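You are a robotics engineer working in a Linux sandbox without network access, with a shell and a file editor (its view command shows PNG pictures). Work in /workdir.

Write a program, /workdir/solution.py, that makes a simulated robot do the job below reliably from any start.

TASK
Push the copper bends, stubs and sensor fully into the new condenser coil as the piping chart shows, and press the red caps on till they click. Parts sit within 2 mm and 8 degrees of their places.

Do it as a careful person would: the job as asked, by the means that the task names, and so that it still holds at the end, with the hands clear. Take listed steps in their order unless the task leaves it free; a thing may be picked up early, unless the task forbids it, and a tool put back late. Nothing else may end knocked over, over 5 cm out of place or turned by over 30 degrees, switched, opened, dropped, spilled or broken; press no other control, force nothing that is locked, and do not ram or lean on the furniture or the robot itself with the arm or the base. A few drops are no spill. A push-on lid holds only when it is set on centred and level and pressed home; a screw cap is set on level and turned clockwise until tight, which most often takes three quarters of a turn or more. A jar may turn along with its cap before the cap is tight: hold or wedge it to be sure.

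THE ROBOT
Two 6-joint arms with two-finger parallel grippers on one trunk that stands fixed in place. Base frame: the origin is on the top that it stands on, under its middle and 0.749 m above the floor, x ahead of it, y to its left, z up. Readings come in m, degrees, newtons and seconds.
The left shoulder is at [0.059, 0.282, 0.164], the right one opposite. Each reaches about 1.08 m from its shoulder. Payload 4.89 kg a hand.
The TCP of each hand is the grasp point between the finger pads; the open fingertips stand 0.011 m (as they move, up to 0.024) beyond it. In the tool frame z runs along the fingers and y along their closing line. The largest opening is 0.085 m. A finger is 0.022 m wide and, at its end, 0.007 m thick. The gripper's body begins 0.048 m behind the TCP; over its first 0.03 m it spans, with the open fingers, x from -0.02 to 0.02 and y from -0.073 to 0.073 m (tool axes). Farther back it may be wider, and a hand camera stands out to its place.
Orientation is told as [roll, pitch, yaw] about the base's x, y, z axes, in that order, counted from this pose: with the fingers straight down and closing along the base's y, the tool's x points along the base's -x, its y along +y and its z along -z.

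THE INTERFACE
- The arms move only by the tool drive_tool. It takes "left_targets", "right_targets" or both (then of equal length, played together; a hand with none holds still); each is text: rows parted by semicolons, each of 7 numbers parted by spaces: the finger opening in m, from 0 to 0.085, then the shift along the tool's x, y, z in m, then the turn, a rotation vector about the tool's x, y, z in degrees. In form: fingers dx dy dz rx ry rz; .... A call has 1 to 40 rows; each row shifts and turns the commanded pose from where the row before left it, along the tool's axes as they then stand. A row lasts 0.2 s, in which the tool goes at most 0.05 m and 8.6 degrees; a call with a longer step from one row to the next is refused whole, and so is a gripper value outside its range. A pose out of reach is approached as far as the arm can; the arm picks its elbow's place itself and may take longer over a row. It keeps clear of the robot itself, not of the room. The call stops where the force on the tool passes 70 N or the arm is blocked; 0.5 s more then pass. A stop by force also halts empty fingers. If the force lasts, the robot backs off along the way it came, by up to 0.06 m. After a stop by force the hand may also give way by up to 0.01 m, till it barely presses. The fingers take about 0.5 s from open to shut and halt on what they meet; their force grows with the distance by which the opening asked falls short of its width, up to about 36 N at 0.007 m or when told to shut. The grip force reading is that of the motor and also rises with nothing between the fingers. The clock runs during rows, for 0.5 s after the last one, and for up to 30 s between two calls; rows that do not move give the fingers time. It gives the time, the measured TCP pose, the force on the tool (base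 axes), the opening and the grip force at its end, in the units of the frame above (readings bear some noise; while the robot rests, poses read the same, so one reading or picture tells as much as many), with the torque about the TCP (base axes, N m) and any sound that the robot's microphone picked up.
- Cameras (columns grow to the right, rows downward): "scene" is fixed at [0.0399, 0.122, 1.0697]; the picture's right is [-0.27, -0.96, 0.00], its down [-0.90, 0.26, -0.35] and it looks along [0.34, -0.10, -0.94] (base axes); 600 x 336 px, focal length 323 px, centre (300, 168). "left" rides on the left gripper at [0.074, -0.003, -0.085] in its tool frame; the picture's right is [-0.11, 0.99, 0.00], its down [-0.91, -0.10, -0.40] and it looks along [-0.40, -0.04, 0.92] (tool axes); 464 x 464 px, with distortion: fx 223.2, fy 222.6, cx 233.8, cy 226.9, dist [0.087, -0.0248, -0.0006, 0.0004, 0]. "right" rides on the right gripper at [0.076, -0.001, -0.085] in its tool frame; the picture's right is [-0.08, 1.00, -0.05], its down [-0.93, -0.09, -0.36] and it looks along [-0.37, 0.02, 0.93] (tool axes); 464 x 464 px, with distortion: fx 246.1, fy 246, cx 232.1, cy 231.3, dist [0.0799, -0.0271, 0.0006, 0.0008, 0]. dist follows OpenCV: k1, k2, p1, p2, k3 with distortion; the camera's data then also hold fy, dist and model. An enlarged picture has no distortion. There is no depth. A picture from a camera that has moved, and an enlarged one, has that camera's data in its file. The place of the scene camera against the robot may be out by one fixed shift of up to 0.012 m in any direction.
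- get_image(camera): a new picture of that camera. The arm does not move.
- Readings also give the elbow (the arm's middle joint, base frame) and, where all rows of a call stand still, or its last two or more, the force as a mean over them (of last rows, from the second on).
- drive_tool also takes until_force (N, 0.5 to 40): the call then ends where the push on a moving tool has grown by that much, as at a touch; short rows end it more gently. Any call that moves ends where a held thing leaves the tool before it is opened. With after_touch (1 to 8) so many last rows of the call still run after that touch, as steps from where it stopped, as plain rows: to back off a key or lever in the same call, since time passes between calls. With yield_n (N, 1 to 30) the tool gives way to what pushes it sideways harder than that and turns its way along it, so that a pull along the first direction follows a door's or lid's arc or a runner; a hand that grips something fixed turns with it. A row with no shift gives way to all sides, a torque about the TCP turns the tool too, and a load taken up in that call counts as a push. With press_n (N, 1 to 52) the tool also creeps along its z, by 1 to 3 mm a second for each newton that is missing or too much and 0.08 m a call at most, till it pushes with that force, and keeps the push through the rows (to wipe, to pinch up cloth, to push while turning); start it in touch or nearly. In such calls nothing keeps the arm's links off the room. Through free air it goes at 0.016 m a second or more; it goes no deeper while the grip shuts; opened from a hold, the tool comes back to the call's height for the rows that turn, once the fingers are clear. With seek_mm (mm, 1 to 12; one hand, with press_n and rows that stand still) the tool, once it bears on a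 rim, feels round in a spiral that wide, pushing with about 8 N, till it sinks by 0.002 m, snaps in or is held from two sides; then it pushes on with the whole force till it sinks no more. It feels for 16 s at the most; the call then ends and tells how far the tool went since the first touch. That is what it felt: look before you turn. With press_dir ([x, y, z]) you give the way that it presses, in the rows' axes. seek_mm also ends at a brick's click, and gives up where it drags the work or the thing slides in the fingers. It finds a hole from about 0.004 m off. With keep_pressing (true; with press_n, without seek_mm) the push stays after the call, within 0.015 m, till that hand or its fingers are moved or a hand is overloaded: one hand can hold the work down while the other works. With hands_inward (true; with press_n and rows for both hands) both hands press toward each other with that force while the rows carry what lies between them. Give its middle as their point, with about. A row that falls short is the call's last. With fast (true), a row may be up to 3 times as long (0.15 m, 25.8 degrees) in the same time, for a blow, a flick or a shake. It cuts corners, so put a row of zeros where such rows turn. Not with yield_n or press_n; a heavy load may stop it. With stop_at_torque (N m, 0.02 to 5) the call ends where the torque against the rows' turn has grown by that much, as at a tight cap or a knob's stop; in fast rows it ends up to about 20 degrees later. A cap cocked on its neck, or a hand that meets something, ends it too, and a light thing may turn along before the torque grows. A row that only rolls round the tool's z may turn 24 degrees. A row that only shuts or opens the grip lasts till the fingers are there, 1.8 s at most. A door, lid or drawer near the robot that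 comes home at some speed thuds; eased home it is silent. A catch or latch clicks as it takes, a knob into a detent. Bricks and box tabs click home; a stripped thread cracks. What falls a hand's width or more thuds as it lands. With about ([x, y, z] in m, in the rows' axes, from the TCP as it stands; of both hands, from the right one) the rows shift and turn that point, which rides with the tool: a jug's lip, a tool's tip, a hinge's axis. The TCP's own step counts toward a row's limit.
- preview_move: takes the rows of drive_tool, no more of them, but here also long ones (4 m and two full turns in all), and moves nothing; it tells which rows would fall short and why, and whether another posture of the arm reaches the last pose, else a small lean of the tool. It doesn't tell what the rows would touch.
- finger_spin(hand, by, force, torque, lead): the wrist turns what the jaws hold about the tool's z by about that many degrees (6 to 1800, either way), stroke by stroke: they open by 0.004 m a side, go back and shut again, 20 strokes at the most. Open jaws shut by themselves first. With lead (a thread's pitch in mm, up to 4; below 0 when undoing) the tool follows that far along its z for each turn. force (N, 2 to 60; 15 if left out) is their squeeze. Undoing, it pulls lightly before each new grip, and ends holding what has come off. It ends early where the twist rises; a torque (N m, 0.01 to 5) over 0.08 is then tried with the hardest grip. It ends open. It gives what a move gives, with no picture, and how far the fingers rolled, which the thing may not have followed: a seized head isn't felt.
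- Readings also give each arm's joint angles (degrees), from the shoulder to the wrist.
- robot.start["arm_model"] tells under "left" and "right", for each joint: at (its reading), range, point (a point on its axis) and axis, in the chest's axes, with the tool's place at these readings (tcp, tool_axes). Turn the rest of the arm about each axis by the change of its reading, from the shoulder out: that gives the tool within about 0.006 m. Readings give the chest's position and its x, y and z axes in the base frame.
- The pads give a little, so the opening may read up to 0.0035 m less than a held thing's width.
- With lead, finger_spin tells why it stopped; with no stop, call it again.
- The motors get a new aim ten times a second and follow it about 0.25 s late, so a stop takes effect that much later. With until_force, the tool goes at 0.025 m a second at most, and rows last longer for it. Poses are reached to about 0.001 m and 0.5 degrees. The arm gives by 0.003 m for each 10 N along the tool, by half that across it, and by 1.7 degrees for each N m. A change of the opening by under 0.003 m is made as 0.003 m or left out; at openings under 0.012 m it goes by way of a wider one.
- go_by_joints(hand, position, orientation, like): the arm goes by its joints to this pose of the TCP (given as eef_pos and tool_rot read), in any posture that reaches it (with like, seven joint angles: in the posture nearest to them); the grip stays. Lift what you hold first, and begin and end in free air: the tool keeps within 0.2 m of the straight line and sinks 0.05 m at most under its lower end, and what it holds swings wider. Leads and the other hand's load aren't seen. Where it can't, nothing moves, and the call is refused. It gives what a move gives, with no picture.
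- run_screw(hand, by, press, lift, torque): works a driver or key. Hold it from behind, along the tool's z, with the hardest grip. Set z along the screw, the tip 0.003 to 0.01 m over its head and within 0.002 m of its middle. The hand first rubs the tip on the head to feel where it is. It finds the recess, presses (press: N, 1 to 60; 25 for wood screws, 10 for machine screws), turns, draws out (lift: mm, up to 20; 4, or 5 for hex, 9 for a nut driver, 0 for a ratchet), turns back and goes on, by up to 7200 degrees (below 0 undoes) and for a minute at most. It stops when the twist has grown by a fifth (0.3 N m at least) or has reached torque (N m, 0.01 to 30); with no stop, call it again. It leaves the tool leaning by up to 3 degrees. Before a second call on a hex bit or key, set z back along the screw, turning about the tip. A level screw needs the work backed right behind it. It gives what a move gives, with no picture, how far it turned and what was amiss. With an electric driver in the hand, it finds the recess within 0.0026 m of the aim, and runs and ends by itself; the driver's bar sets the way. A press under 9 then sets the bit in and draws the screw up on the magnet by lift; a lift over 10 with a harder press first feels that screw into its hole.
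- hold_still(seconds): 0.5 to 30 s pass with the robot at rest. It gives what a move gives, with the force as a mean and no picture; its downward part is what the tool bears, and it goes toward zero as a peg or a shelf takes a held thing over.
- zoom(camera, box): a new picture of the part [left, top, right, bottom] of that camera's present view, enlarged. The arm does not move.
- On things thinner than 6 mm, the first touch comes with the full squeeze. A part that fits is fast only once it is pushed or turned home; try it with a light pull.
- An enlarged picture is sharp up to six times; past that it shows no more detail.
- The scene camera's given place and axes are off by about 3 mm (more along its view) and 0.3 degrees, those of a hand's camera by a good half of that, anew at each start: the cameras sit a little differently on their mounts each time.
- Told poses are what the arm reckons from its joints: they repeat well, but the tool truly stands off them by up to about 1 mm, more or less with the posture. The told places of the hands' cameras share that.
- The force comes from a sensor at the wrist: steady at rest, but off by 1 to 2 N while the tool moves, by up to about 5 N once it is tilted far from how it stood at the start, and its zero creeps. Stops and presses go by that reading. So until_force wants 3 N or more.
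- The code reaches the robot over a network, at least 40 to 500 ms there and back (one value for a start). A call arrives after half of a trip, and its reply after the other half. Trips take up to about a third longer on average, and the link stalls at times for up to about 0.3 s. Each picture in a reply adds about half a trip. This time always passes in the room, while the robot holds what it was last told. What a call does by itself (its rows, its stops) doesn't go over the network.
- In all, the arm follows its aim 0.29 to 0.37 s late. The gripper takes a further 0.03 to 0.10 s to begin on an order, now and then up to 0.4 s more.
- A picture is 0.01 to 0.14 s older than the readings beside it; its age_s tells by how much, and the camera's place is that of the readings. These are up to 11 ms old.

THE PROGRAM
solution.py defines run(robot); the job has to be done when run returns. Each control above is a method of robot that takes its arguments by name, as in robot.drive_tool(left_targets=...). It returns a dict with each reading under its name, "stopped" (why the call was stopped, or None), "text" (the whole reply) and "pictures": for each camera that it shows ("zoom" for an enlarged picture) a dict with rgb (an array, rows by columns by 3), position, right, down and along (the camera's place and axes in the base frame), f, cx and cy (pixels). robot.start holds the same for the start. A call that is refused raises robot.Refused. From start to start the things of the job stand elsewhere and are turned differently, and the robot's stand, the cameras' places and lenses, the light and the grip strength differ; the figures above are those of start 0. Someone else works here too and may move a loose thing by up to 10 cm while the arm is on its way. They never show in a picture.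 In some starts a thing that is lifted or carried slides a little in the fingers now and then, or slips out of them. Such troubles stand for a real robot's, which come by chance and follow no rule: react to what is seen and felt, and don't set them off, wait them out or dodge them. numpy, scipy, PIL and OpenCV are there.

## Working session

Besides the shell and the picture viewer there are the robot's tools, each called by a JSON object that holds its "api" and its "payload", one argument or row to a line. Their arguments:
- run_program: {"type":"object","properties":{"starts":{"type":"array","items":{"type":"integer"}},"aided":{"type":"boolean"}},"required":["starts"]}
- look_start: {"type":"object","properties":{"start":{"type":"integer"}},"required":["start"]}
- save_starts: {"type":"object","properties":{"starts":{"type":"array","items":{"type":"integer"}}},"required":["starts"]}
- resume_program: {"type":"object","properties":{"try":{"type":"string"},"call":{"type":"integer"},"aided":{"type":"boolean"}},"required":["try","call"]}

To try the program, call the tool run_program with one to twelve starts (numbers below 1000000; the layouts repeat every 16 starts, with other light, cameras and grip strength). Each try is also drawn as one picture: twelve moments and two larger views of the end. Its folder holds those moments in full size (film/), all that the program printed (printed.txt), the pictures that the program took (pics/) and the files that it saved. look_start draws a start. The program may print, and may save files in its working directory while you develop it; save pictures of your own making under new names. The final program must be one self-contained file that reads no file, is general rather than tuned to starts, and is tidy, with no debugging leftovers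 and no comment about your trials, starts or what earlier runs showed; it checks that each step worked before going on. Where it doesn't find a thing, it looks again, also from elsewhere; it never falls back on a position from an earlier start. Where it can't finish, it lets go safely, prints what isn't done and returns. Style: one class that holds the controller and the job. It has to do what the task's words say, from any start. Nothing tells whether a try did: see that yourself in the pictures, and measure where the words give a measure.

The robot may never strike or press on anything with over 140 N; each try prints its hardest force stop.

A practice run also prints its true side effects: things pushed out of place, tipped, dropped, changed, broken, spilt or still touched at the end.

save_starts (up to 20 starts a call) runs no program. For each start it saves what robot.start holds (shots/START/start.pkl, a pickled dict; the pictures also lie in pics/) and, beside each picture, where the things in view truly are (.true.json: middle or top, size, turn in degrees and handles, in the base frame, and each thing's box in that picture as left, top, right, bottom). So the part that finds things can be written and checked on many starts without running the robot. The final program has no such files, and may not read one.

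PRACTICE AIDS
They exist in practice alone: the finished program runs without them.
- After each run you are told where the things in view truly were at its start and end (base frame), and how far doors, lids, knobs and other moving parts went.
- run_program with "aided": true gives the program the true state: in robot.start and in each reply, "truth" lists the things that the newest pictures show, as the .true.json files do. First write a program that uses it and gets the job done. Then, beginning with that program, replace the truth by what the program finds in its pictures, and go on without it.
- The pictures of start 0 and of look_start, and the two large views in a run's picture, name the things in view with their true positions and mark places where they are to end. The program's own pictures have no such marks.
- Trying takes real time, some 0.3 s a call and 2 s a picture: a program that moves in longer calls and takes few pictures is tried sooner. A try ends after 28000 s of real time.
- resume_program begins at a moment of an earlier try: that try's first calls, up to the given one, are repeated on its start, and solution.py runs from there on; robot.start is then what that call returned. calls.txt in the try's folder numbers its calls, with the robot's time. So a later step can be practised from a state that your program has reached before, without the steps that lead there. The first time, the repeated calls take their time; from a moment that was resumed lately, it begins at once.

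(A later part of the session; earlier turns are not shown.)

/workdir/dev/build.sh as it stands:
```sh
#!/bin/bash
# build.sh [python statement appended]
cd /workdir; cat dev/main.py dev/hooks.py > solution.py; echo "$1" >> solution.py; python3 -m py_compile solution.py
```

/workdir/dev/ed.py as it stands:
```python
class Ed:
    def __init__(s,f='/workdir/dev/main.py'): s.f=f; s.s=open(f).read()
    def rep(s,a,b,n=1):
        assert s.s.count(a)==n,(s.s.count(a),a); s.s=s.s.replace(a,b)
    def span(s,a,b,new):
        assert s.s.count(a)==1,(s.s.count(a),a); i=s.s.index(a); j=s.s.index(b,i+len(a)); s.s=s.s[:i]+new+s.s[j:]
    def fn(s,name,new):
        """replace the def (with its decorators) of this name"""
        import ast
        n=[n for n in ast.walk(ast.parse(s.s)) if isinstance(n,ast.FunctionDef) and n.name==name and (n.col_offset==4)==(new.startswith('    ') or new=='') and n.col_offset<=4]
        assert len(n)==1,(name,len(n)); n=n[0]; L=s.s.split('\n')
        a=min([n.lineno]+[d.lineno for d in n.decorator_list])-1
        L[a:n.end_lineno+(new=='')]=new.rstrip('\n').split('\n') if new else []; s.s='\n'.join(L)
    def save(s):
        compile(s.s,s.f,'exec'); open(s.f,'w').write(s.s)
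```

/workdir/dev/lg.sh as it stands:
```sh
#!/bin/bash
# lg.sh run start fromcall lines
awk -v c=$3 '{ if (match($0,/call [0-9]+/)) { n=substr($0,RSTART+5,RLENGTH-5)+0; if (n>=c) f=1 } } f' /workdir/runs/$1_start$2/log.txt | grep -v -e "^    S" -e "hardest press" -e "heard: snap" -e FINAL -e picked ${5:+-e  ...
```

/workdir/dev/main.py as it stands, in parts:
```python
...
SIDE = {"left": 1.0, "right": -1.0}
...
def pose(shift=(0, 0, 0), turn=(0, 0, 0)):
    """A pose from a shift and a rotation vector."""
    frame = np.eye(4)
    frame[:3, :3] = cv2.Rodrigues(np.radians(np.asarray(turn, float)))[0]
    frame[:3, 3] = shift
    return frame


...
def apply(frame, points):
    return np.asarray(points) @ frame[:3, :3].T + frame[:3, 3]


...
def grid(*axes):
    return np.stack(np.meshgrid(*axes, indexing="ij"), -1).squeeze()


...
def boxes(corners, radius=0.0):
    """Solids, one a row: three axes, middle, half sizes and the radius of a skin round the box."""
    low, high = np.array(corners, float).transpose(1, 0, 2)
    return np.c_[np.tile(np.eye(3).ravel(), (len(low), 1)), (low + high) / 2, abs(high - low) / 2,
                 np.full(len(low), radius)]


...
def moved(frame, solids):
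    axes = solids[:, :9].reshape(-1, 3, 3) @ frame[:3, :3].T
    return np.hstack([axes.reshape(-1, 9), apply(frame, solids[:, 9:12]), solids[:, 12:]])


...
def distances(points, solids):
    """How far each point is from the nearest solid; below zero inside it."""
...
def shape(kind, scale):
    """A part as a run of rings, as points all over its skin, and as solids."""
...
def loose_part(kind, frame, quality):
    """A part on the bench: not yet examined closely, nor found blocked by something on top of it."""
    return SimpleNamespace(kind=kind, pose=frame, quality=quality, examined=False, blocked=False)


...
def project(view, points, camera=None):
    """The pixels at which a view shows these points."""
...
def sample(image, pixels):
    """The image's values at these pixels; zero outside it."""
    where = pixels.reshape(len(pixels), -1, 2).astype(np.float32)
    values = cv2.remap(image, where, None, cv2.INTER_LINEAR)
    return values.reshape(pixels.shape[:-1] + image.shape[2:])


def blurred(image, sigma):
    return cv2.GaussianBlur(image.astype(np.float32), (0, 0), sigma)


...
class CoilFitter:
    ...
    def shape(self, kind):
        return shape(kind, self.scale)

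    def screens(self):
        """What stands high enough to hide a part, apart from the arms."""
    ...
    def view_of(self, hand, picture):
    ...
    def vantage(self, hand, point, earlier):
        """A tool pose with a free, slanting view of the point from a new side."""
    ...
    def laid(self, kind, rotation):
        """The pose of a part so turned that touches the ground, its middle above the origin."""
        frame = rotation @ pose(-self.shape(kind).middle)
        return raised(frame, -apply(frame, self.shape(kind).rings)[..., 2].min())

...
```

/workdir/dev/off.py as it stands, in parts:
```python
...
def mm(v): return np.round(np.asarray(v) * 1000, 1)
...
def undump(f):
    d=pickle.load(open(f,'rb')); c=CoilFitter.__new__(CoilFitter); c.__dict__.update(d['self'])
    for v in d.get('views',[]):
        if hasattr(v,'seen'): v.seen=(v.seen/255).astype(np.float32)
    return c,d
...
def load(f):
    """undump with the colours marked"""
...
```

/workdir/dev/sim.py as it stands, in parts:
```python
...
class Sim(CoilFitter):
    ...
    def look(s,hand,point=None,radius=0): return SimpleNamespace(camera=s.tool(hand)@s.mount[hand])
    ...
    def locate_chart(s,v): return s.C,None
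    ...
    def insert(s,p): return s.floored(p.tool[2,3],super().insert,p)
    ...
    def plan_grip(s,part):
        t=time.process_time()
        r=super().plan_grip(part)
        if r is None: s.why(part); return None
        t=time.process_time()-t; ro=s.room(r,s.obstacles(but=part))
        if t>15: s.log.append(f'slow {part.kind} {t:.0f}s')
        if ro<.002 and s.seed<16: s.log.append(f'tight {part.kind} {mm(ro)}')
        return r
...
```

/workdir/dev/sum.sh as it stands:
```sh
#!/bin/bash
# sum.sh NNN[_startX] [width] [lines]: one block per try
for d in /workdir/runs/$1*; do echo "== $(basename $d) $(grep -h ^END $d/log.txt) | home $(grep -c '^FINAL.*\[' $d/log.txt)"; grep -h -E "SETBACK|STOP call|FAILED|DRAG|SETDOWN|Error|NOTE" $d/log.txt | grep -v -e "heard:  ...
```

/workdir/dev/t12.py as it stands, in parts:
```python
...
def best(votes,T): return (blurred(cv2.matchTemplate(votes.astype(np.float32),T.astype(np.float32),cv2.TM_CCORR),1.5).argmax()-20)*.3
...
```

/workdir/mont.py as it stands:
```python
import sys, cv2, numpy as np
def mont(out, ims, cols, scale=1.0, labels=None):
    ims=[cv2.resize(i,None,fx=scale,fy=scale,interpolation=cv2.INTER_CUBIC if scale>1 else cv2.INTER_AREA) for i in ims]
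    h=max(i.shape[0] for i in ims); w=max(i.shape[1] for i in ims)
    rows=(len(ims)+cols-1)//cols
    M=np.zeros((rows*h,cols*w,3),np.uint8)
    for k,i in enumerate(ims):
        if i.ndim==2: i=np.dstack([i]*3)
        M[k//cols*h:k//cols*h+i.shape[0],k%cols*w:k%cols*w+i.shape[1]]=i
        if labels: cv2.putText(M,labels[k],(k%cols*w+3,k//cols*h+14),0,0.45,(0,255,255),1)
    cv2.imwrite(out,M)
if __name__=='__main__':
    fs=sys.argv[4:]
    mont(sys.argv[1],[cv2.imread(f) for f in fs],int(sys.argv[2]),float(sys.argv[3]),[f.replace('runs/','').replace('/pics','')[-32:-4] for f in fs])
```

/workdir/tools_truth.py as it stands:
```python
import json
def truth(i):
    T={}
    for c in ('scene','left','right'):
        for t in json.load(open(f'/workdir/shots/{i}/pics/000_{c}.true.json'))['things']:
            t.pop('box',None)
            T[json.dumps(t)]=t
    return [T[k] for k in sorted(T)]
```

View /workdir/runs/020_start69/film.png

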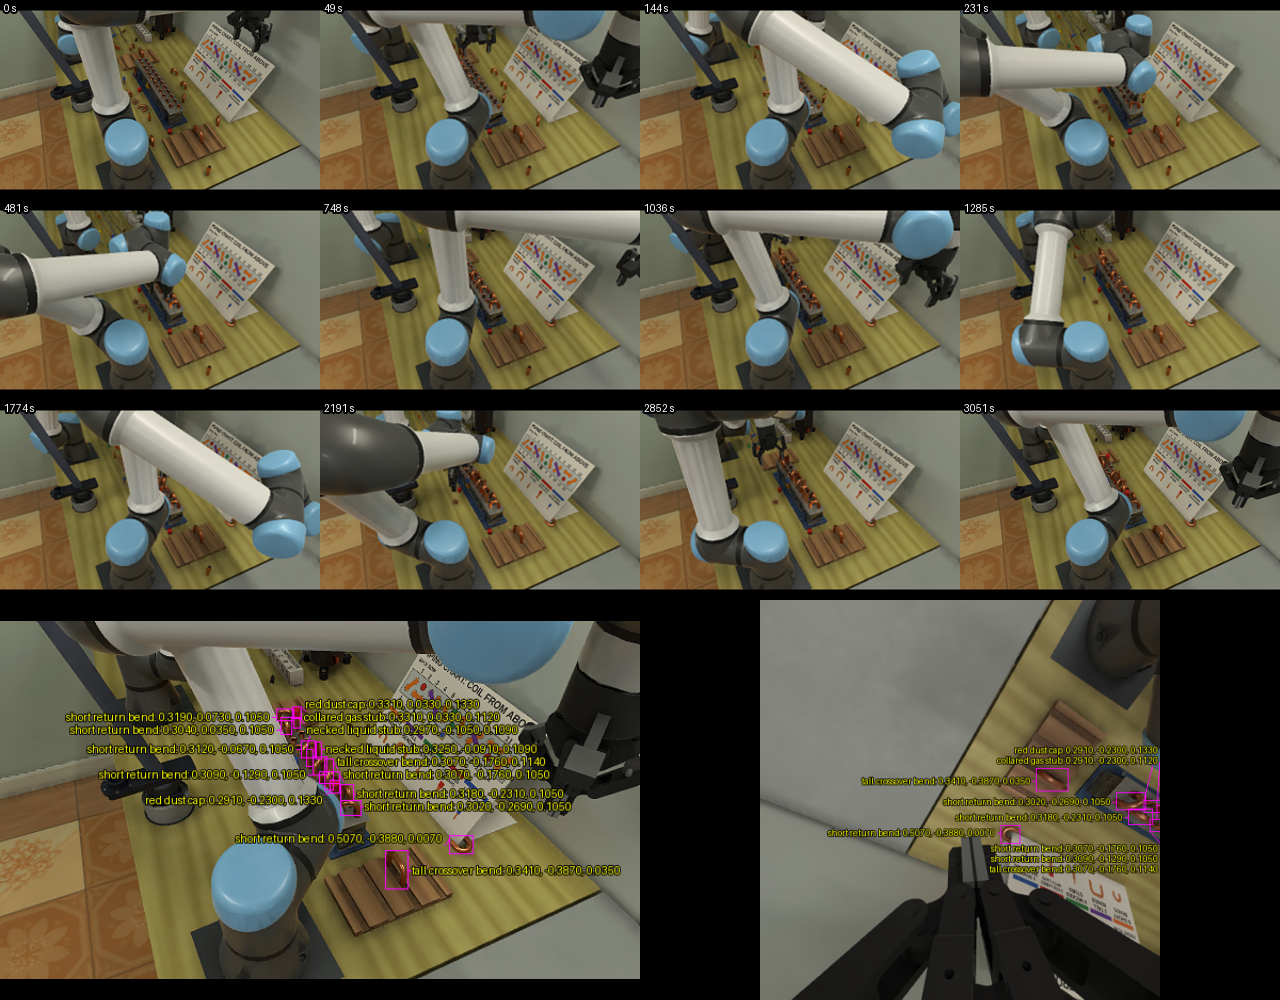

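```bash
cd /workdir; ls runs/020_start69 runs/020_start69/film; cat dev/pic.py; ls runs/020_start69/pics/*.png | wc -l; ls runs/020_start68/pics/*.png | sed 's/.*\///; s/.png//' | tr '\n' ' ' | cut -c1-2500
```

```text
runs/020_start69:
calls.txt
film
film.png
pics
printed.txt
solution.py

runs/020_start69/film:
00_0s.png
01_49s.png
02_144s.png
03_231s.png
04_481s.png
05_748s.png
06_1036s.png
07_1285s.png
08_1774s.png
09_2191s.png
10_2852s.png
11_3051s.png
"""pic.py run start call [n]: the n last pictures up to this call"""
from off import *
run,s,call=sys.argv[1:4]; n=int(sys.argv[4]) if len(sys.argv)>4 else 4
D=f'../runs/{int(run):03d}_start{s}/'
k=sum(1 for l in open(D+'calls.txt') if l.split()[0].isdigit() and int(l.split()[0])<=int(call) and l.split()[-1] in('zoom','get_image'))
L=sorted((f for f in glob.glob(D+'pics/*.png') if '/000_' not in f),key=lambda f:int(os.path.basename(f).split('_')[0]))
print(k,len(L),L[k-n:k])
mont('/workdir/pics/a.png',[cv2.resize(cv2.imread(f),(400,400)) for f in L[k-n:k]],4)
483
000_left 000_right 000_scene 005_right 007_right 010_zoom 012_zoom 013_right 016_zoom 017_right 019_zoom 022_zoom 024_zoom 040_zoom 043_zoom 044_left 046_zoom 047_left 050_zoom 053_zoom 055_zoom 069_left 072_left 074_left 076_left 079_left 081_left 083_left 087_right 090_right 092_right 094_right 097_right 099_right 1005_zoom 1007_zoom 1010_zoom 1015_zoom 1017_zoom 102_zoom 1034_zoom 1036_zoom 1039_zoom 1046_zoom 1048_zoom 104_zoom 1066_zoom 1069_zoom 1072_zoom 1079_zoom 1081_zoom 108_zoom 1098_zoom 1100_zoom 1103_zoom 1108_zoom 1111_zoom 1128_zoom 1130_zoom 1133_zoom 1138_zoom 1140_zoom 116_zoom 118_zoom 137_zoom 140_zoom 143_zoom 149_zoom 151_zoom 169_zoom 171_zoom 175_zoom 180_zoom 183_zoom 201_zoom 203_zoom 207_zoom 213_zoom 215_zoom 232_zoom 234_zoom 238_zoom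 243_zoom 246_zoom 251_left 253_left 255_left 257_left 259_left 262_left 264_right 266_right 268_right 270_right 272_right 274_right 277_zoom 279_zoom 282_zoom 289_zoom 291_zoom 308_zoom 310_zoom 313_zoom 319_zoom 321_zoom 340_zoom 342_zoom 344_zoom 348_zoom 356_right 358_right 360_right 362_right 364_right 367_right 369_left 371_left 373_left 375_left 377_left 379_left 381_zoom 384_zoom 386_zoom 390_zoom 396_zoom 398_zoom 406_zoom 408_zoom 410_zoom 413_zoom 419_zoom 421_zoom 426_left 428_left 430_left 432_left 434_left 436_left 438_right 440_right 442_right 444_right 447_right 449_right 451_zoom 453_zoom 455_zoom 459_zoom 465_zoom 467_zoom 475_zoom 477_zoom 479_zoom 482_zoom 489_left 491_left 494_left 496_left 498_left 500_left 502_right 504_right 506_right 508_right 510_right 512_right 514_zoom 516_zoom 519_zoom 522_zoom 528_zoom 530_zoom 538_zoom 540_zoom 542_zoom 545_zoom 550_zoom 555_right 557_right 559_right 561_right 563_right 565_right 567_left 569_left 571_left 573_left 575_left 577_left 579_zoom 581_zoom 583_zoom 588_zoom 594_zoom 596_zoom 605_zoom 607_zoom 610_zoom 614_zoom 621_right 623_right 625_right 627_right 629_right 631_right 634_left 636_left 638_left 640_left 642_left 644_left 646_zoom 648_zoom 650_zoom 653_zoom 660_zoom 662_zoom 669_zoom 671_zoom 673_zoom 678_zoom 684_zoom 686_zoom 694_zoom 696_zoom 698_zoom 703_zoom 705_zoom 707_zoom 711_zoom 718_zoom 720_zoom 724_left 726_left 728_left 730_left 732_left 734_left 737_right 739_right 741_right 743_right 745_right 747_right 749_zoom 751_zoom 753_zoom 756_zoom 762_zoom 764_zoom 772_zoom 775_zoom 777_zoom 780_zoom 783_zoom 785_zoom 788_zoom 795_zoom 797_zoom 804_zoom 806_zoom 809_zoom 814_zoom 816_zoom 834_zoom 836_zoom 839_zoom 
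```

```bash
cd /workdir; dev/build.sh "MAXT=2000; MAXSET=8"; cat dev/drops.py
```

```text
from off import *
import re
for dd in sorted(glob.glob('../runs/'+sys.argv[1])):
    if not glob.glob(dd+'/*_chart.pkl'): continue
    c,_=undump(sorted(glob.glob(dd+'/*_chart.pkl'))[0]); W=inv(c.work); prev=[]; cur=None; ev=None; o=[]
    for l in list(open(dd+'/log.txt'))+['']:
        if cur is not None and not l.startswith('    S'):
            if ev:
                new=[(k,p,t) for q,k,p,t in cur if q>.45 and all(norm(p[:2]-x[2][:2])>12 for x in prev)]
                o.append(f"{ev[0]}{'' if ev[1] is None else ' z%.0f'%ev[1][2]}: "+','.join(f"{p[:2].astype(int)} t{t} d{norm(p[:2]-(pk if ev[1] is None else ev[1])[:2]):.0f}" for k,p,t in new if k==ev[0] or len(new)==1))
            prev,cur,ev=cur,None,None
        v=lambda: np.array([float(x) for x in re.search(r'\[([^\]]*)\]',l)[1].split()])
        if l.startswith('survey'): cur=[]
        elif l.startswith('    S'): cur.append((float(l.split()[1]),l.split()[2],1000*apply(W,v()/1000),(re.search(r'truetilt (\d+)',l) or [0,'?'])[1]))
        elif l.startswith('HANDLE'): pk=1000*apply(W,v()/1000); kind=l.split()[1]
        elif 'INJECTED' in l: ev=(l.split()[4],v())
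        elif 'has slipped' in l: ev=(kind,None)
    print(dd[8:],' | '.join(o))
```

{"api": "run_program", "payload": {
  "starts": [68,69],
  "aided": true
}}

```text
start 68: the program ran to its end; ended at 1638 s after 800 calls; force stops 1, the hardest at 70 N; side effects: none; picture: runs/021_start68/film.png
truly, at the start (base frame, m): short return bend middle [0.34, 0.39, 0.012], turned 124.0 degrees; short return bend middle [0.217, 0.176, -0.001], turned 99.0 degrees; short return bend middle [0.221, 0.237, 0.012], turned -62.0 degrees; short return bend middle [0.395, 0.061, 0.012], turned -9.0 degrees; short return bend middle [0.409, -0.035, 0.012], turned 88.0 degrees; short return bend middle [0.399, -0.414, 0.012], turned -131.0 degrees; short return bend middle [0.357, -0.024, 0.012], turned -75.0 degrees; short return bend middle [0.139, -0.291, 0.012], turned -130.0 degrees; tall crossover bend middle [0.355, 0.285, 0.027], turned -95.0 degrees; collared gas stub middle [0.445, 0.127, 0.018], turned -36.0 degrees; tall crossover bend middle [0.304, -0.323, 0.027], turned -95.0 degrees; blue coil sensor middle [0.359, -0.135, 0.014], turned -81.0 degrees; red dust cap middle [0.359, -0.172, 0.002], turned -64.0 degrees; red dust cap middle [0.45, -0.245, 0.002], turned -27.0 degrees; piping chart middle [0.564, 0.0, 0.124], turned -99.0 degrees
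truly, at the end (base frame, m): short return bend middle [0.301, 0.149, 0.095], turned 145.0 degrees; short return bend middle [0.28, -0.09, 0.095], turned -35.0 degrees; short return bend middle [0.293, 0.06, 0.095], turned -35.0 degrees; short return bend middle [0.284, 0.113, 0.095], turned 85.0 degrees; short return bend middle [0.289, 0.015, 0.095], turned 25.0 degrees; short return bend middle [0.289, -0.143, 0.095], turned -95.0 degrees; short return bend middle [0.284, -0.045, 0.095], turned 25.0 degrees; short return bend middle [0.273, -0.18, 0.095], turned 145.0 degrees; tall crossover bend middle [0.293, 0.06, 0.103], turned -125.0 degrees; necked liquid stub middle [0.273, -0.022, 0.098], turned 85.0 degrees; collared gas stub middle [0.31, 0.111, 0.101], turned -40.0 degrees; tall crossover bend middle [0.28, -0.09, 0.103], turned -125.0 degrees; necked liquid stub middle [0.3, -0.009, 0.098], turned -97.0 degrees; collared gas stub middle [0.263, -0.141, 0.101], turned 7.0 degrees; blue coil sensor middle [0.247, -0.012, 0.084], turned -127.0 degrees; red dust cap middle [0.263, -0.141, 0.122], turned 127.0 degrees
All parts are pressed home.

start 69: the program ran to its end; ended at 1305 s after 692 calls; force stops 0; side effects: none; picture: runs/021_start69/film.png
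truly, at the start (base frame, m): short return bend middle [0.461, 0.008, 0.019], turned -64.0 degrees; short return bend middle [0.358, 0.323, 0.019], turned -152.0 degrees; short return bend middle [0.188, -0.043, 0.019], turned 149.0 degrees; short return bend middle [0.45, -0.103, 0.019], turned 99.0 degrees; short return bend middle [0.406, -0.178, 0.019], turned -131.0 degrees; short return bend middle [0.46, -0.357, 0.019], turned -128.0 degrees; short return bend middle [0.222, -0.145, 0.006], turned -69.0 degrees; short return bend middle [0.178, -0.323, 0.019], turned 78.0 degrees; tall crossover bend middle [0.37, 0.217, 0.035], turned -92.0 degrees; collared gas stub middle [0.276, 0.072, 0.033], turned 10.0 degrees; tall crossover bend middle [0.341, -0.387, 0.035], turned -94.0 degrees; necked liquid stub middle [0.216, -0.219, 0.022], turned 82.0 degrees; collared gas stub middle [0.289, -0.527, 0.025], turned 110.0 degrees; blue coil sensor middle [0.208, 0.051, 0.021], turned 31.0 degrees; red dust cap middle [0.252, -0.033, 0.009], turned 0.0 degrees; red dust cap middle [0.259, -0.314, 0.009], turned 152.0 degrees
truly, at the end (base frame, m): short return bend middle [0.319, 0.073, 0.105], turned -33.0 degrees; short return bend middle [0.304, 0.035, 0.105], turned -93.0 degrees; short return bend middle [0.302, -0.269, 0.105], turned 147.0 degrees; short return bend middle [0.312, -0.067, 0.105], turned -153.0 degrees; short return bend middle [0.307, -0.176, 0.105], turned 147.0 degrees; short return bend middle [0.318, -0.231, 0.105], turned -93.0 degrees; short return bend middle [0.314, -0.02, 0.105], turned 147.0 degrees; short return bend middle [0.309, -0.13, 0.105], turned 27.0 degrees; tall crossover bend middle [0.315, -0.02, 0.114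], turned -123.0 degrees; necked liquid stub middle [0.325, -0.091, 0.109], turned 30.0 degrees; collared gas stub middle [0.291, -0.23, 0.112], turned 5.0 degrees; tall crossover bend middle [0.307, -0.176, 0.114], turned -123.0 degrees; necked liquid stub middle [0.297, -0.105, 0.109], turned 18.0 degrees; collared gas stub middle [0.331, 0.034, 0.112], turned 109.0 degrees; blue coil sensor middle [0.268, -0.097, 0.094], turned 28.0 degrees; red dust cap middle [0.331, 0.033, 0.133], turned -14.0 degrees
All parts are pressed home.
```

```bash
cd /workdir/dev; ./sum.sh 021 170 30; ./lg.sh 021 68 330 70 1; ./lg.sh 021 69 250 40 1
```

```text
== 021_start68 END 17 calls 793 pics 190 t 1626.9 real 1569 cpu 185 | home 17
 STOP call 135 stopped in row 5 (left hand): the force on the tool passed its limit at 70 N (the readings are from after the stop); the commanded pose is now the measured
 STOP call 174 stopped in row 5 (left hand): the held thing left the tool; the commanded pose is now the measured one
the short bend has slipped call 174 [pick, pick, go, follow, <genexpr>, drive, check_grip]
the fingers missed the short bend call 303 [pick, pick]
 STOP call 346 stopped in row 8 (right hand): the held thing left the tool; the commanded pose is now the measured one
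the short bend has slipped call 346 [measure_held, measure_held, travel, go, follow, <genexpr>, drive, check_grip]
 SETDOWN [396.8 2.5 -0.7] lying call 388
 SETDOWN [156.8 116.4 -6.5] upright call 412
 SETDOWN [174.5 116.4 -0.7] lying call 462
 SETDOWN [156.8 116.4 -6.5] upright call 483
what looked like a necked stub is none on a closer look call 669 [examine]
 NOTE call 720 [the right tool went since the first touch: [0.0023, -0.001, -0.0179]]
== 021_start69 END 17 calls 685 pics 149 t 1295.6 real 1251 cpu 168 | home 16
 SETDOWN [ 416.5 -136.6 5.7] lying call 275
 STOP call 276 stopped in row 4 (right hand): the held thing left the tool; the commanded pose is now the measured one
the short bend has slipped call 276 [put_aside, set_down, set_down, travel, go, follow, <genexpr>, drive, check_grip]
 SETDOWN [ 416.5 -136.6 5.7] lying call 319
 SETDOWN [ 429.5 -123.6 -0.3] upright call 340
what looked like a necked stub is none on a closer look call 562 [examine]
survey 26 call 331 cpu 9.8
HANDLE short [357. -22.4 11.2] call 331 t 627.2 cpu 69
 fit 27 2 q 0.90 short at [356.4 -23.1 11.1] tilt 0.2 ERR [-0.6 -0.1 -0.9] truetilt 0 dyaw -0.0
 pick right w 41.6 cost 2.7 tooltilt 0 room 4.1 q [ 38. 17. 123. 140. 90. 23.] call 335
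 STOP call 346 stopped in row 8 (right hand): the held thing left the tool; the commanded pose is now the measured one
 NOTE call 346 t 676.5 ['heard: thud, thud']
SETBACK the short bend has slipped call 346 t 676.5 ['measure_held', 'measure_held', 'travel', 'go', 'follow', '<genexpr>', 'drive', 'check_grip']
survey 29 call 371 cpu 9.8
HANDLE short [448.8 -19. -0.7] call 371 t 710.9 cpu 81
 fit 30 2 q 0.96 short at [448. -19.1 -0.6] tilt 90.8 ERR [-1. 1.9 0.4] truetilt 90 dyaw 0.3
 fit 31 3 q 0.95 short at [447.8 -19.1 -0.3] tilt 90.3 ERR [-1.2 1.9 0.7] truetilt 90 dyaw 0.6
 pick right w 41.6 cost 7.3 tooltilt 15 room 8.8 q [ 26. 24. 113. 133. 75. 74.] call 377
 held 32 q 0.81 foot moved [-1.1 0.1 -0.3] [0.2 0.4 0.2] short at [411.9 -58.4 214.6] tilt 75.1 ERR [-1.1 0.6 -0.4] truetilt 75 dyaw 0.0
 SETDOWN [396.8 2.5 -0.7] lying call 388
HANDLE short [409.3 15. -0.7] call 393 t 797.2 cpu 110
 fit 33 2 q 0.95 short at [409.2 15.1 0.3] tilt 90.5 ERR [-0.8 0.1 1.3] truetilt 90 dyaw 0.2
 fit 34 3 q 0.95 short at [409.1 15. 0. ] tilt 90.9 ERR [-0.9 0. 1. ] truetilt 90 dyaw 0.1
 pick left w 41.6 cost 6.9 tooltilt 46 room 12.2 q [ 16. 28. 113. 115. 51. 52.] call 400
 held 35 q 0.85 foot moved [-0.8 0. -1. ] [-0.2 -1. 0.7] short at [416.1 8.3 216.8] tilt 43.7 ERR [0.1 0.3 1.8] truetilt 44 dyaw -0.1
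 SETDOWN [156.8 116.4 -6.5] upright call 412
HANDLE short [156.8 116.4 11.2] call 417 t 862.7 cpu 123
 fit 36 2 q 0.93 short at [156.1 117.1 11.4] tilt 0.4 ERR [ 0.1 0.1 -0.6] truetilt 0 dyaw -0.1
 pick left w 11.6 cost -0.0 tooltilt 0 room 23.1 q [ 48. -8. 148. 140. 90. 138.] call 421
 held 37 q 0.91 foot moved [-0.1 -0.3 -1. ] [0.3 0.3 0.2] short at [409. 14.4 206. ] tilt 0.4 ERR [ 0. -0.6 1. ] truetilt 1 dyaw -0.1
 insert front 8-back 7 tooltilt 1 room 14.6 call 431
HANDLE short [166. 247.9 -0.7] call 446 t 918.2 cpu 125
 fit 38 2 q 0.94 short at [165.9 247.1 -0.3] tilt 90.3 ERR [0.9 0.1 0.7] truetilt 90 dyaw 0.4
 fit 39 3 q 0.95 short at [165.9 247.1 -0.2] tilt 89.4 ERR [0.9 0.1 0.8] truetilt 90 dyaw 0.4
 pick left w 41.6 cost 8.3 tooltilt 14 room 6.5 q [ 16. -19. 157. 123. 89. 3.] call 452
 held 40 q 0.86 foot moved [-0.7 -0.1 -1.3] [-0.1 -0.1 0.5] short at [403. 11. 214.1] tilt 104.1 ERR [ 1. -0. 2.1] truetilt 105 dyaw -0.3
 SETDOWN [174.5 116.4 -0.7] lying call 462
HANDLE short [156.8 116.4 -0.7] call 467 t 974.4 cpu 143
 fit 41 2 q 0.94 short at [157.1 117.8 -0.1] tilt 89.5 ERR [0.1 0.8 0.9] truetilt 90 dyaw -0.3
 fit 42 3 q 0.95 short at [156.9 117.7 -0.2] tilt 89.5 ERR [-0.1 0.7 0.8] truetilt 90 dyaw -0.0
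 pick left w 41.6 cost 6.1 tooltilt 45 room 11.4 q [ 79. 20. 154. 185. 134. 75.] call 473
 held 43 q 0.85 foot moved [-0.6 0.2 -1. ] [-0.7 -1.2 -0.5] short at [402.5 20.3 216.6] tilt 46.3 ERR [ 0.5 -0.7 1.6] truetilt 46 dyaw -0.1
 SETDOWN [156.8 116.4 -6.5] upright call 483
HANDLE short [156.8 116.4 11.2] call 488 t 1028.4 cpu 155
 fit 44 2 q 0.95 short at [156.3 117.3 10.8] tilt 0.2 ERR [-0.7 0.3 -1.2] truetilt 0 dyaw 0.2
 pick left w 11.6 cost -0.3 tooltilt 0 room 22.5 q [ 48. -8. 149. 141. 90. 48.] call 492
 held 45 q 0.91 foot moved [-0.8 0.4 -1.7] [-0.4 0.1 0.4] short at [409.6 14.2 206.6] tilt 0.3 ERR [-0.4 -0.8 0.6] truetilt 0 dyaw -0.0
 insert front 9-back 9 tooltilt 0 room 13.1 call 502
HANDLE tall [355.1 286.7 26.9] call 517 t 1079.8 cpu 156
 fit 46 2 q 0.89 tall at [355.3 285.7 26.5] tilt 0.3 ERR [ 0.3 0.7 -0.5] truetilt 0 dyaw 0.5
 pick left w 11.6 cost -0.5 tooltilt 0 room 28.4 q [ 0. -11. 146. 134. 90. 86.] call 521
 held 47 q 0.93 foot moved [ 0.2 -0.2 -1.1] [0.8 0.2 0.1] tall at [408.8 14.6 196.9] tilt 0.9 ERR [-0.2 -0.4 0.9] truetilt 1 dyaw 0.1
 insert front 5-back 3 tooltilt 1 room 5.0 call 531
HANDLE tall [ 304.3 -321. 22.9] call 546 t 1135.0 cpu 159
 fit 48 2 q 0.88 tall at [ 304.1 -321.6 25.9] tilt 0.4 ERR [ 0.1 1.4 -1.1] truetilt 0 dyaw 0.2
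 pick right w 11.6 cost -0.4 tooltilt 0 room 13.1 q [ -9. -25. 153. 128. 90. -94.] call 550
 held 49 q 0.92 foot moved [ 0.7 -2. -0.2] [2. 0.3 0.2] tall at [403.7 -65.8 195.3] tilt 1.8 ERR [ 0.7 -0.8 -0.7] truetilt 2 dyaw 0.3
 insert front 10-back 8 tooltilt 2 room 4.3 call 562
HANDLE collared [186.8 -47.2 17.7] call 575 t 1194.8 cpu 160
 fit 50 2 q 0.78 collared at [186.7 -48. 17.2] tilt 1.3 ERR [-0.3 1. -0.8] truetilt 0
 pick right w 11.6 cost -0.1 tooltilt 1 room 25.5 q [ 51. 1. 138. 140. 89. 51.] call 579
 held 51 q 0.87 foot moved [-0.9 -0.3 1. ] [-0.1 0.2 -0. ] collared at [403.7 -63.9 195.1] tilt 0.3 ERR [0.7 1.1 0.1] truetilt 0
 insert front 11 tooltilt 0 room 6.3 call 589
HANDLE collared [444.3 126.9 17.7] call 604 t 1250.2 cpu 162
 fit 52 2 q 0.83 collared at [444.6 126.8 18.5] tilt 0.9 ERR [-0.4 -0.2 0.5] truetilt 0
 pick left w 11.6 cost -0.0 tooltilt 1 room 46.1 q [ 21. 13. 123. 135. 90. 21.] call 608
 held 53 q 0.91 foot moved [-1. -0.3 -0.8] [ 0.2 -1.2 0. ] collared at [409.6 14.7 196.8] tilt 1.1 ERR [ 0.6 -0.3 1.8] truetilt 1
 insert back 2 tooltilt 1 room 4.8 call 620
HANDLE necked [225.9 409.3 14.8] call 634 t 1308.3 cpu 164
 fit 54 2 q 0.89 necked at [226.2 409. 14.7] tilt 0.7 ERR [ 0.2 1. -0.3] truetilt 0
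 pick left w 6.1 cost -0.2 tooltilt 15 room 6.0 q [-28. -33. 157. 113. 100. -44.] call 638
 held 55 q 0.91 foot moved [-0.4 -0.9 -2.1] [ 0.7 -1.1 0.2] necked at [413.1 17.1 201.8] tilt 16.0 ERR [0.1 0.1 1.8] truetilt 15
 insert front 7 tooltilt 16 room 7.0 call 648
HANDLE necked [283.8 587. 30.8] call 663 t 1361.7 cpu 166
 fit 56 2 q 0.41 sensor at [312.7 608.7 0.2] tilt 88.8
 fit 57 3 q 0.41 sensor at [312.6 608.2 0.9] tilt 91.7
HANDLE short [ 221. -145.6 5.7] call 259 t 426.8 cpu 29
 fit 20 2 q 0.95 short at [ 221.3 -145.2 5.9] tilt 91.5 ERR [-0.7 -0.2 -0.1] truetilt 90 dyaw 0.2
 fit 21 3 q 0.91 short at [ 221.2 -145.3 5.7] tilt 90.3 ERR [-0.8 -0.3 -0.3] truetilt 90 dyaw 0.4
 pick right w 43.2 cost 7.4 tooltilt 10 room 3.5 q [ 37. -5. 155. 159. 93. 15.] call 265
 held 22 q 0.92 foot moved [-1.2 -0.1 0.2] [-0.1 -0.7 -0.3] short at [ 424.5 -140.5 220.6] tilt 98.9 ERR [ 0.5 -0.5 -0.4] truetilt 99 dyaw 0.7
 SETDOWN [ 416.5 -136.6 5.7] lying call 275
 STOP call 276 stopped in row 4 (right hand): the held thing left the tool; the commanded pose is now the measured one
 NOTE call 276 t 485.1 ['heard: thud']
SETBACK the short bend has slipped call 276 t 485.1 ['put_aside', 'set_down', 'set_down', 'travel', 'go', 'follow', '<genexpr>', 'drive', 'check_grip'
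survey 24 call 302 cpu 13.7
HANDLE short [479.7 -71. 5.7] call 302 t 517.3 cpu 73
 fit 25 2 q 0.95 short at [479.6 -72. 5.5] tilt 91.3 ERR [-0.4 -0. -0.5] truetilt 90 dyaw -0.5
 fit 26 3 q 0.96 short at [479.5 -72. 5.6] tilt 90.8 ERR [-0.5 -0. -0.4] truetilt 90 dyaw -0.4
 pick right w 43.2 cost 6.8 tooltilt 1 room 11.6 q [ 26. 23. 115. 137. 90. 1.] call 308
 held 27 q 0.90 foot moved [-0.4 -0.1 -0.2] [-0.4 -0.7 -0.3] short at [ 431.6 -145.8 221.9] tilt 89.2 ERR [ 0.6 0.2 -0.1] truetilt 89 dyaw -0.2
 SETDOWN [ 416.5 -136.6 5.7] lying call 319
HANDLE short [ 429.5 -123.6 5.7] call 324 t 605.0 cpu 104
 fit 28 2 q 0.94 short at [ 429.7 -125. 5.4] tilt 90.9 ERR [-0.3 -1. -0.6] truetilt 90 dyaw -0.0
 fit 29 3 q 0.96 short at [ 429.6 -124.9 5.3] tilt 90.0 ERR [-0.4 -0.9 -0.7] truetilt 90 dyaw -0.1
 pick right w 43.2 cost 6.1 tooltilt 45 room 10.9 q [ 29. 37. 91. 84. 102. -11.] call 330
 held 30 q 0.85 foot moved [-0. -0.1 -0.7] [-0. 1.8 -0.2] short at [ 436.5 -149.5 222.4] tilt 46.9 ERR [ 0.5 -0.5 -0.6] truetilt 45 dyaw -0.4
 SETDOWN [ 429.5 -123.6 -0.3] upright call 340
HANDLE short [ 429.5 -123.6 18. ] call 345 t 650.0 cpu 114
 fit 31 2 q 0.96 short at [ 429.7 -124. 17.4] tilt 0.2 ERR [-0.3 -0. -1.6] truetilt 0 dyaw 0.2
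 pick right w 12.0 cost -0.5 tooltilt 0 room 10.2 q [ 22. 12. 126. 138. 90. 22.] call 349
 held 32 q 0.94 foot moved [-0.4 -0.2 -0.8] [ 0.3 0.2 -0.1] short at [ 429.6 -144.1 210.5] tilt 0.4 ERR [ 0.6 -0.1 -0.5] truetilt 0 dyaw 0.8
 insert front 4-back 4 tooltilt 0 room 13.7 call 359
HANDLE short [358.2 322.9 18. ] call 373 t 694.0 cpu 115
 fit 33 2 q 0.96 short at [357.8 323. 17.8] tilt 0.3 ERR [-0.2 -0. -1.2] truetilt 0 dyaw 0.5
 pick left w 12.0 cost -0.4 tooltilt 0 room 22.8 q [ -7. -10. 149. 138. 90. 21.] call 377
 held 34 q 0.90 foot moved [-0.1 -0.2 -0.5] [ 0.4 -0.1 0.2] short at [433.3 -63.8 210.3] tilt 0.3 ERR [-0.7 0.2 -0.7] truetilt 1 dyaw -0.0
 insert front 2-front 3 tooltilt 0 room 14.8 call 389
HANDLE tall [370.4 217.4 34.1] call 404 t 753.7 cpu 117
 fit 35 2 q 0.77 tall at [369.6 217.1 33.8] tilt 0.6 ERR [-0.4 0.1 -1.2] truetilt 0 dyaw -0.3
 pick left w 12.0 cost -0.2 tooltilt 1 room 32.3 q [ 12. -5. 139. 133. 90. 100.] call 408
 held 36 q 0.93 foot moved [-0.2 -0.7 -0.3] [-0. 0.3 0.2] tall at [432.3 -64. 201.5] tilt 0.6 ERR [ 0.3 -0. -0.5] truetilt 1 dyaw 0.1
 insert front 5-back 3 tooltilt 0 room 5.1 call 418
HANDLE tall [ 341.6 -386.7 34.1] call 433 t 806.0 cpu 123
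 fit 37 2 q 0.80 tall at [ 341.3 -386.8 33.9] tilt 0.3 ERR [ 0.3 0.2 -1.1] truetilt 0 dyaw 0.3
 pick right w 12.0 cost -0.7 tooltilt 0 room 19.9 q [ -21. -21. 150. 128. 90. -108.] call 437
```

```bash
cd /workdir/dev; cat > corner.py <<'EOF'
from off import *
c,d=undump('../runs/021_start69/024_survey.pkl'); c.random=np.random.default_rng(0)
p=np.array([.507,-.388,.007]); print(apply(inv(c.chart),p), apply(inv(c.work),p), (inv(c.work)@c.chart)[:3,3])
c.parts=[]
for h in SIDE:
    try: print(h,c.vantage(h,p,[])[:3,3])
    except RuntimeError as e: print(e)
for yaw in range(0,360,60):
    part=loose_part('short',pose((*p[:2],c.work[2,3]))@c.laid('short',pose(turn=(0,0,yaw))@pose(turn=(90,0,0))),1)
    print(yaw,'pen',mm(distances(apply(part.pose,c.shape('short').skin),c.screens()).min()),end=' ')
    t=time.time(); g=c.plan_grip(part); print(g is not None,round(time.time()-t))
EOF
python3 corner.py; python3 - <<'EOF'
import cv2,glob,json,sys
sys.path.insert(0,'/workdir/dev')
from off import *
c,d=undump('/workdir/runs/021_start69/024_survey.pkl')
p=np.array([.507,-.388,.007]); ims=[]; lab=[]
for f in sorted(glob.glob('/workdir/runs/020_start69/pics/*_right.png'),key=lambda f:int(os.path.basename(f).split('_')[0])):
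    j=json.load(open(f[:-3]+'json')); j['rgb']=cv2.imread(f)[...,::-1]; v=c.view_of('right',j); px=project(v,p[None])[0]
    if int(os.path.basename(f).split('_')[0])>250 and (abs(px-232)<200).all() and len(ims)<8:
        ims.append(sample(np.ascontiguousarray(v.rgb),grid(np.arange(-150,150),np.arange(-150,150))[...,::-1]/3+px)[...,::-1].copy()); lab.append(os.path.basename(f))
mont('/workdir/pics/a.png',ims,4,labels=lab)
EOF
```

```text
[-0.0001 -0.2007  0.0083] [ 0.2103 -0.2803  0.0073] [ 0.2046 -0.0796  0.    ]
the left hand has no room there
the right hand has no room there
0 pen -4.5 False 7
60 pen -4.5 True 17
120 pen -4.5 True 16
180 pen -4.5 True 6
240 pen -4.5 False 6
300 pen -4.5 True 10
```

View /workdir/pics/a.png

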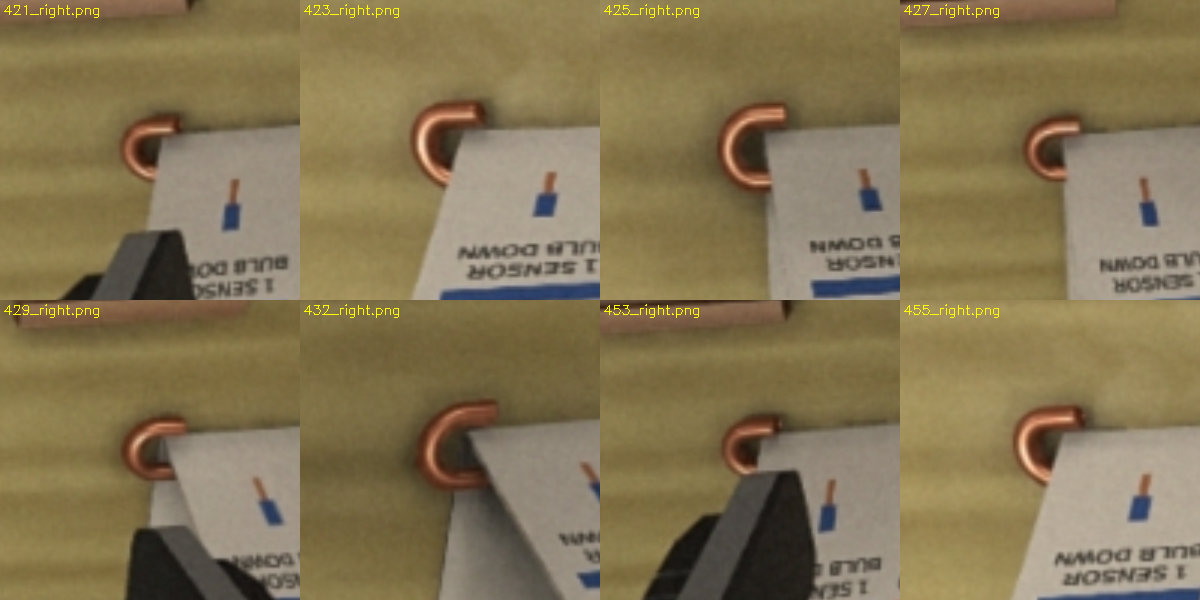

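```bash
cd /workdir/dev; cat > chartw.py <<'EOF'
from off import *
for dd in sorted(glob.glob('../runs/01[78]_*')+glob.glob('../runs/021_*')):
    c,d=undump(sorted(glob.glob(dd+'/*_survey.pkl'))[0]); _,dc=undump(sorted(glob.glob(dd+'/*_chart.pkl'))[-1])
    t=[t for t in dc['truth'] if 'chart' in t['name']]; v=dc['views'][0]; o=[]
    for sg in (1,-1):
        ys=np.arange(.185,.235,.0005); prof=sample(blurred(v.rgb[...,2],.5),project(v,apply(c.chart,grid(0,sg*ys,np.linspace(.01,.09,9))))).mean(1)
        o.append(ys[np.argmin(np.gradient(prof))])
    zs=np.arange(-.02,.012,.0005); prof=sample(blurred(v.rgb[...,2],.5),project(v,apply(c.chart,grid(0,np.linspace(-.18,.18,30),zs)))).mean(0)
    print(dd[-11:],mm(o),mm(zs[np.argmax(np.gradient(prof))]),*((mm(apply(inv(c.chart),t[0]['centre'])),t[0]['size']) if t else ()))
EOF
python3 chartw.py
```

```text
017_start30 [207.5 208.5] 0.5
017_start32 [210. 210.] 0.0
017_start33 [211.  211.5] 0.0
017_start34 [212.5 213. ] -0.5
017_start35 [209.5 208. ] 0.0
017_start36 [209.5 209.5] -0.5
017_start37 [197.  197.5] 0.0
017_start38 [203.5 204. ] 0.0 [  2.5  -0.7 146.7] [0.4, 0.162, 0.253]
017_start39 [201.5 202. ] 0.0
017_start42 [213. 214.] -0.5
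017_start43 [208. 208.] 0.0
017_start45 [209.5 209.5] 0.0
018_start40 [207. 207.] 0.0
018_start41 [211. 211.] -0.5
018_start44 [208.  208.5] -0.5
018_start46 [208.5 208.5] 0.0
018_start47 [197.5 196.5] 0.0
018_start48 [211.5 211. ] -1.0
018_start51 [208.5 209. ] 0.0
018_start52 [210. 209.] 0.0
018_start53 [197.5 197.5] 0.0 [  3.    1.8 144. ] [0.389, 0.158, 0.246]
018_start58 [213.5 213.5] 0.0 [  4.8  -1.6 155.2] [0.42, 0.171, 0.265]
018_start59 [208. 207.] 0.0
018_start62 [207. 207.] -0.5
021_start68 [209.5 210. ] -0.5
021_start69 [197.5 198. ] 0.0
```

```bash
cd /workdir/dev; python3 - <<'EOF'
from ed import Ed
e=Ed()
e.rep('''            solids.append(moved(self.chart, boxes([((-0.003, -0.216, 0), (0.006, 0.216, 0.31))])))
''','''            solids.append(self.chart)
''')
e.rep('''"""The chart's pose and a function that gives the colours at places on its diagram."""''','''"""The chart as a solid, and a function that gives the colours at places on its diagram."""''')
e.rep('''        frame = self.work @ pose((*best[:2], 0), (0, 0, best[2])) @ lean
        return frame, lambda''','''        frame = self.work @ pose((*best[:2], 0), (0, 0, best[2])) @ lean
        solid = moved(frame, boxes(np.array(CHART) * best[3]))
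        return solid, lambda''')
e.rep('''                frame, colours_at = self.locate_chart(self.look(hand))''','''                solid, colours_at = self.locate_chart(self.look(hand))''')
e.rep('''        self.chart = frame
''','''        self.chart = solid
''')
e.rep('''RACK = [''','''CHART = [((-0.003, -0.209, 0), (0.006, 0.209, 0.305))]
RACK = [''')
e.save()
EOF
cat > chartw2.py <<'EOF'
from off import *
for dd in sorted(glob.glob('../runs/01[78]_*'))[::2]:
    c,d=undump(sorted(glob.glob(dd+'/*_survey.pkl'))[0]); _,dc=undump(sorted(glob.glob(dd+'/*_chart.pkl'))[-1])
    v=dc['views'][0]; o=[]
    for sg in (1,-1):
        ys=np.arange(.185,.235,.0005); prof=sample(blurred(v.rgb[...,2],.5),project(v,apply(c.chart,grid(0,sg*ys,np.linspace(.01,.09,9))))).mean(1)
        o.append(ys[np.argmin(np.gradient(prof))])
    print(dd[-11:],mm(o),mm(c.locate_chart(v)[0][0,12:15]))
EOF
python3 chartw2.py; grep -n "chart" sim.py
```

```text
017_start30 [207.5 208.5] [  4.5 210.4 153.6]
017_start33 [211.  211.5] [  4.6 213.9 156. ]
017_start35 [209.5 208. ] [  4.5 211.3 154.2]
017_start37 [197.  197.5] [  4.3 199.7 145.7]
017_start39 [201.5 202. ] [  4.4 203.7 148.6]
017_start43 [208. 208.] [  4.5 210.3 153.5]
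018_start40 [207. 207.] [  4.5 209.9 153.2]
018_start44 [208.  208.5] [  4.5 210.6 153.7]
018_start47 [197.5 196.5] [  4.3 199.7 145.7]
018_start51 [208.5 209. ] [  4.6 211.6 154.4]
018_start53 [197.5 197.5] [  4.3 199.8 145.8]
018_start59 [208. 207.] [  4.5 210.3 153.4]
29:        s.C=L['chart'] if seed<16 and L['chart'] is not None else s.W@pose((r.uniform(.18,.205),r.uniform(-.08,.08),0),(0,0,r.uniform(-4,4)))@pose(turn=(0,30,0))
68:    def locate_chart(s,v): return s.C,None
69:    def decode_chart(s,f): return s.plan
70:    def read_chart(s): super().read_chart(); s.populate()
```

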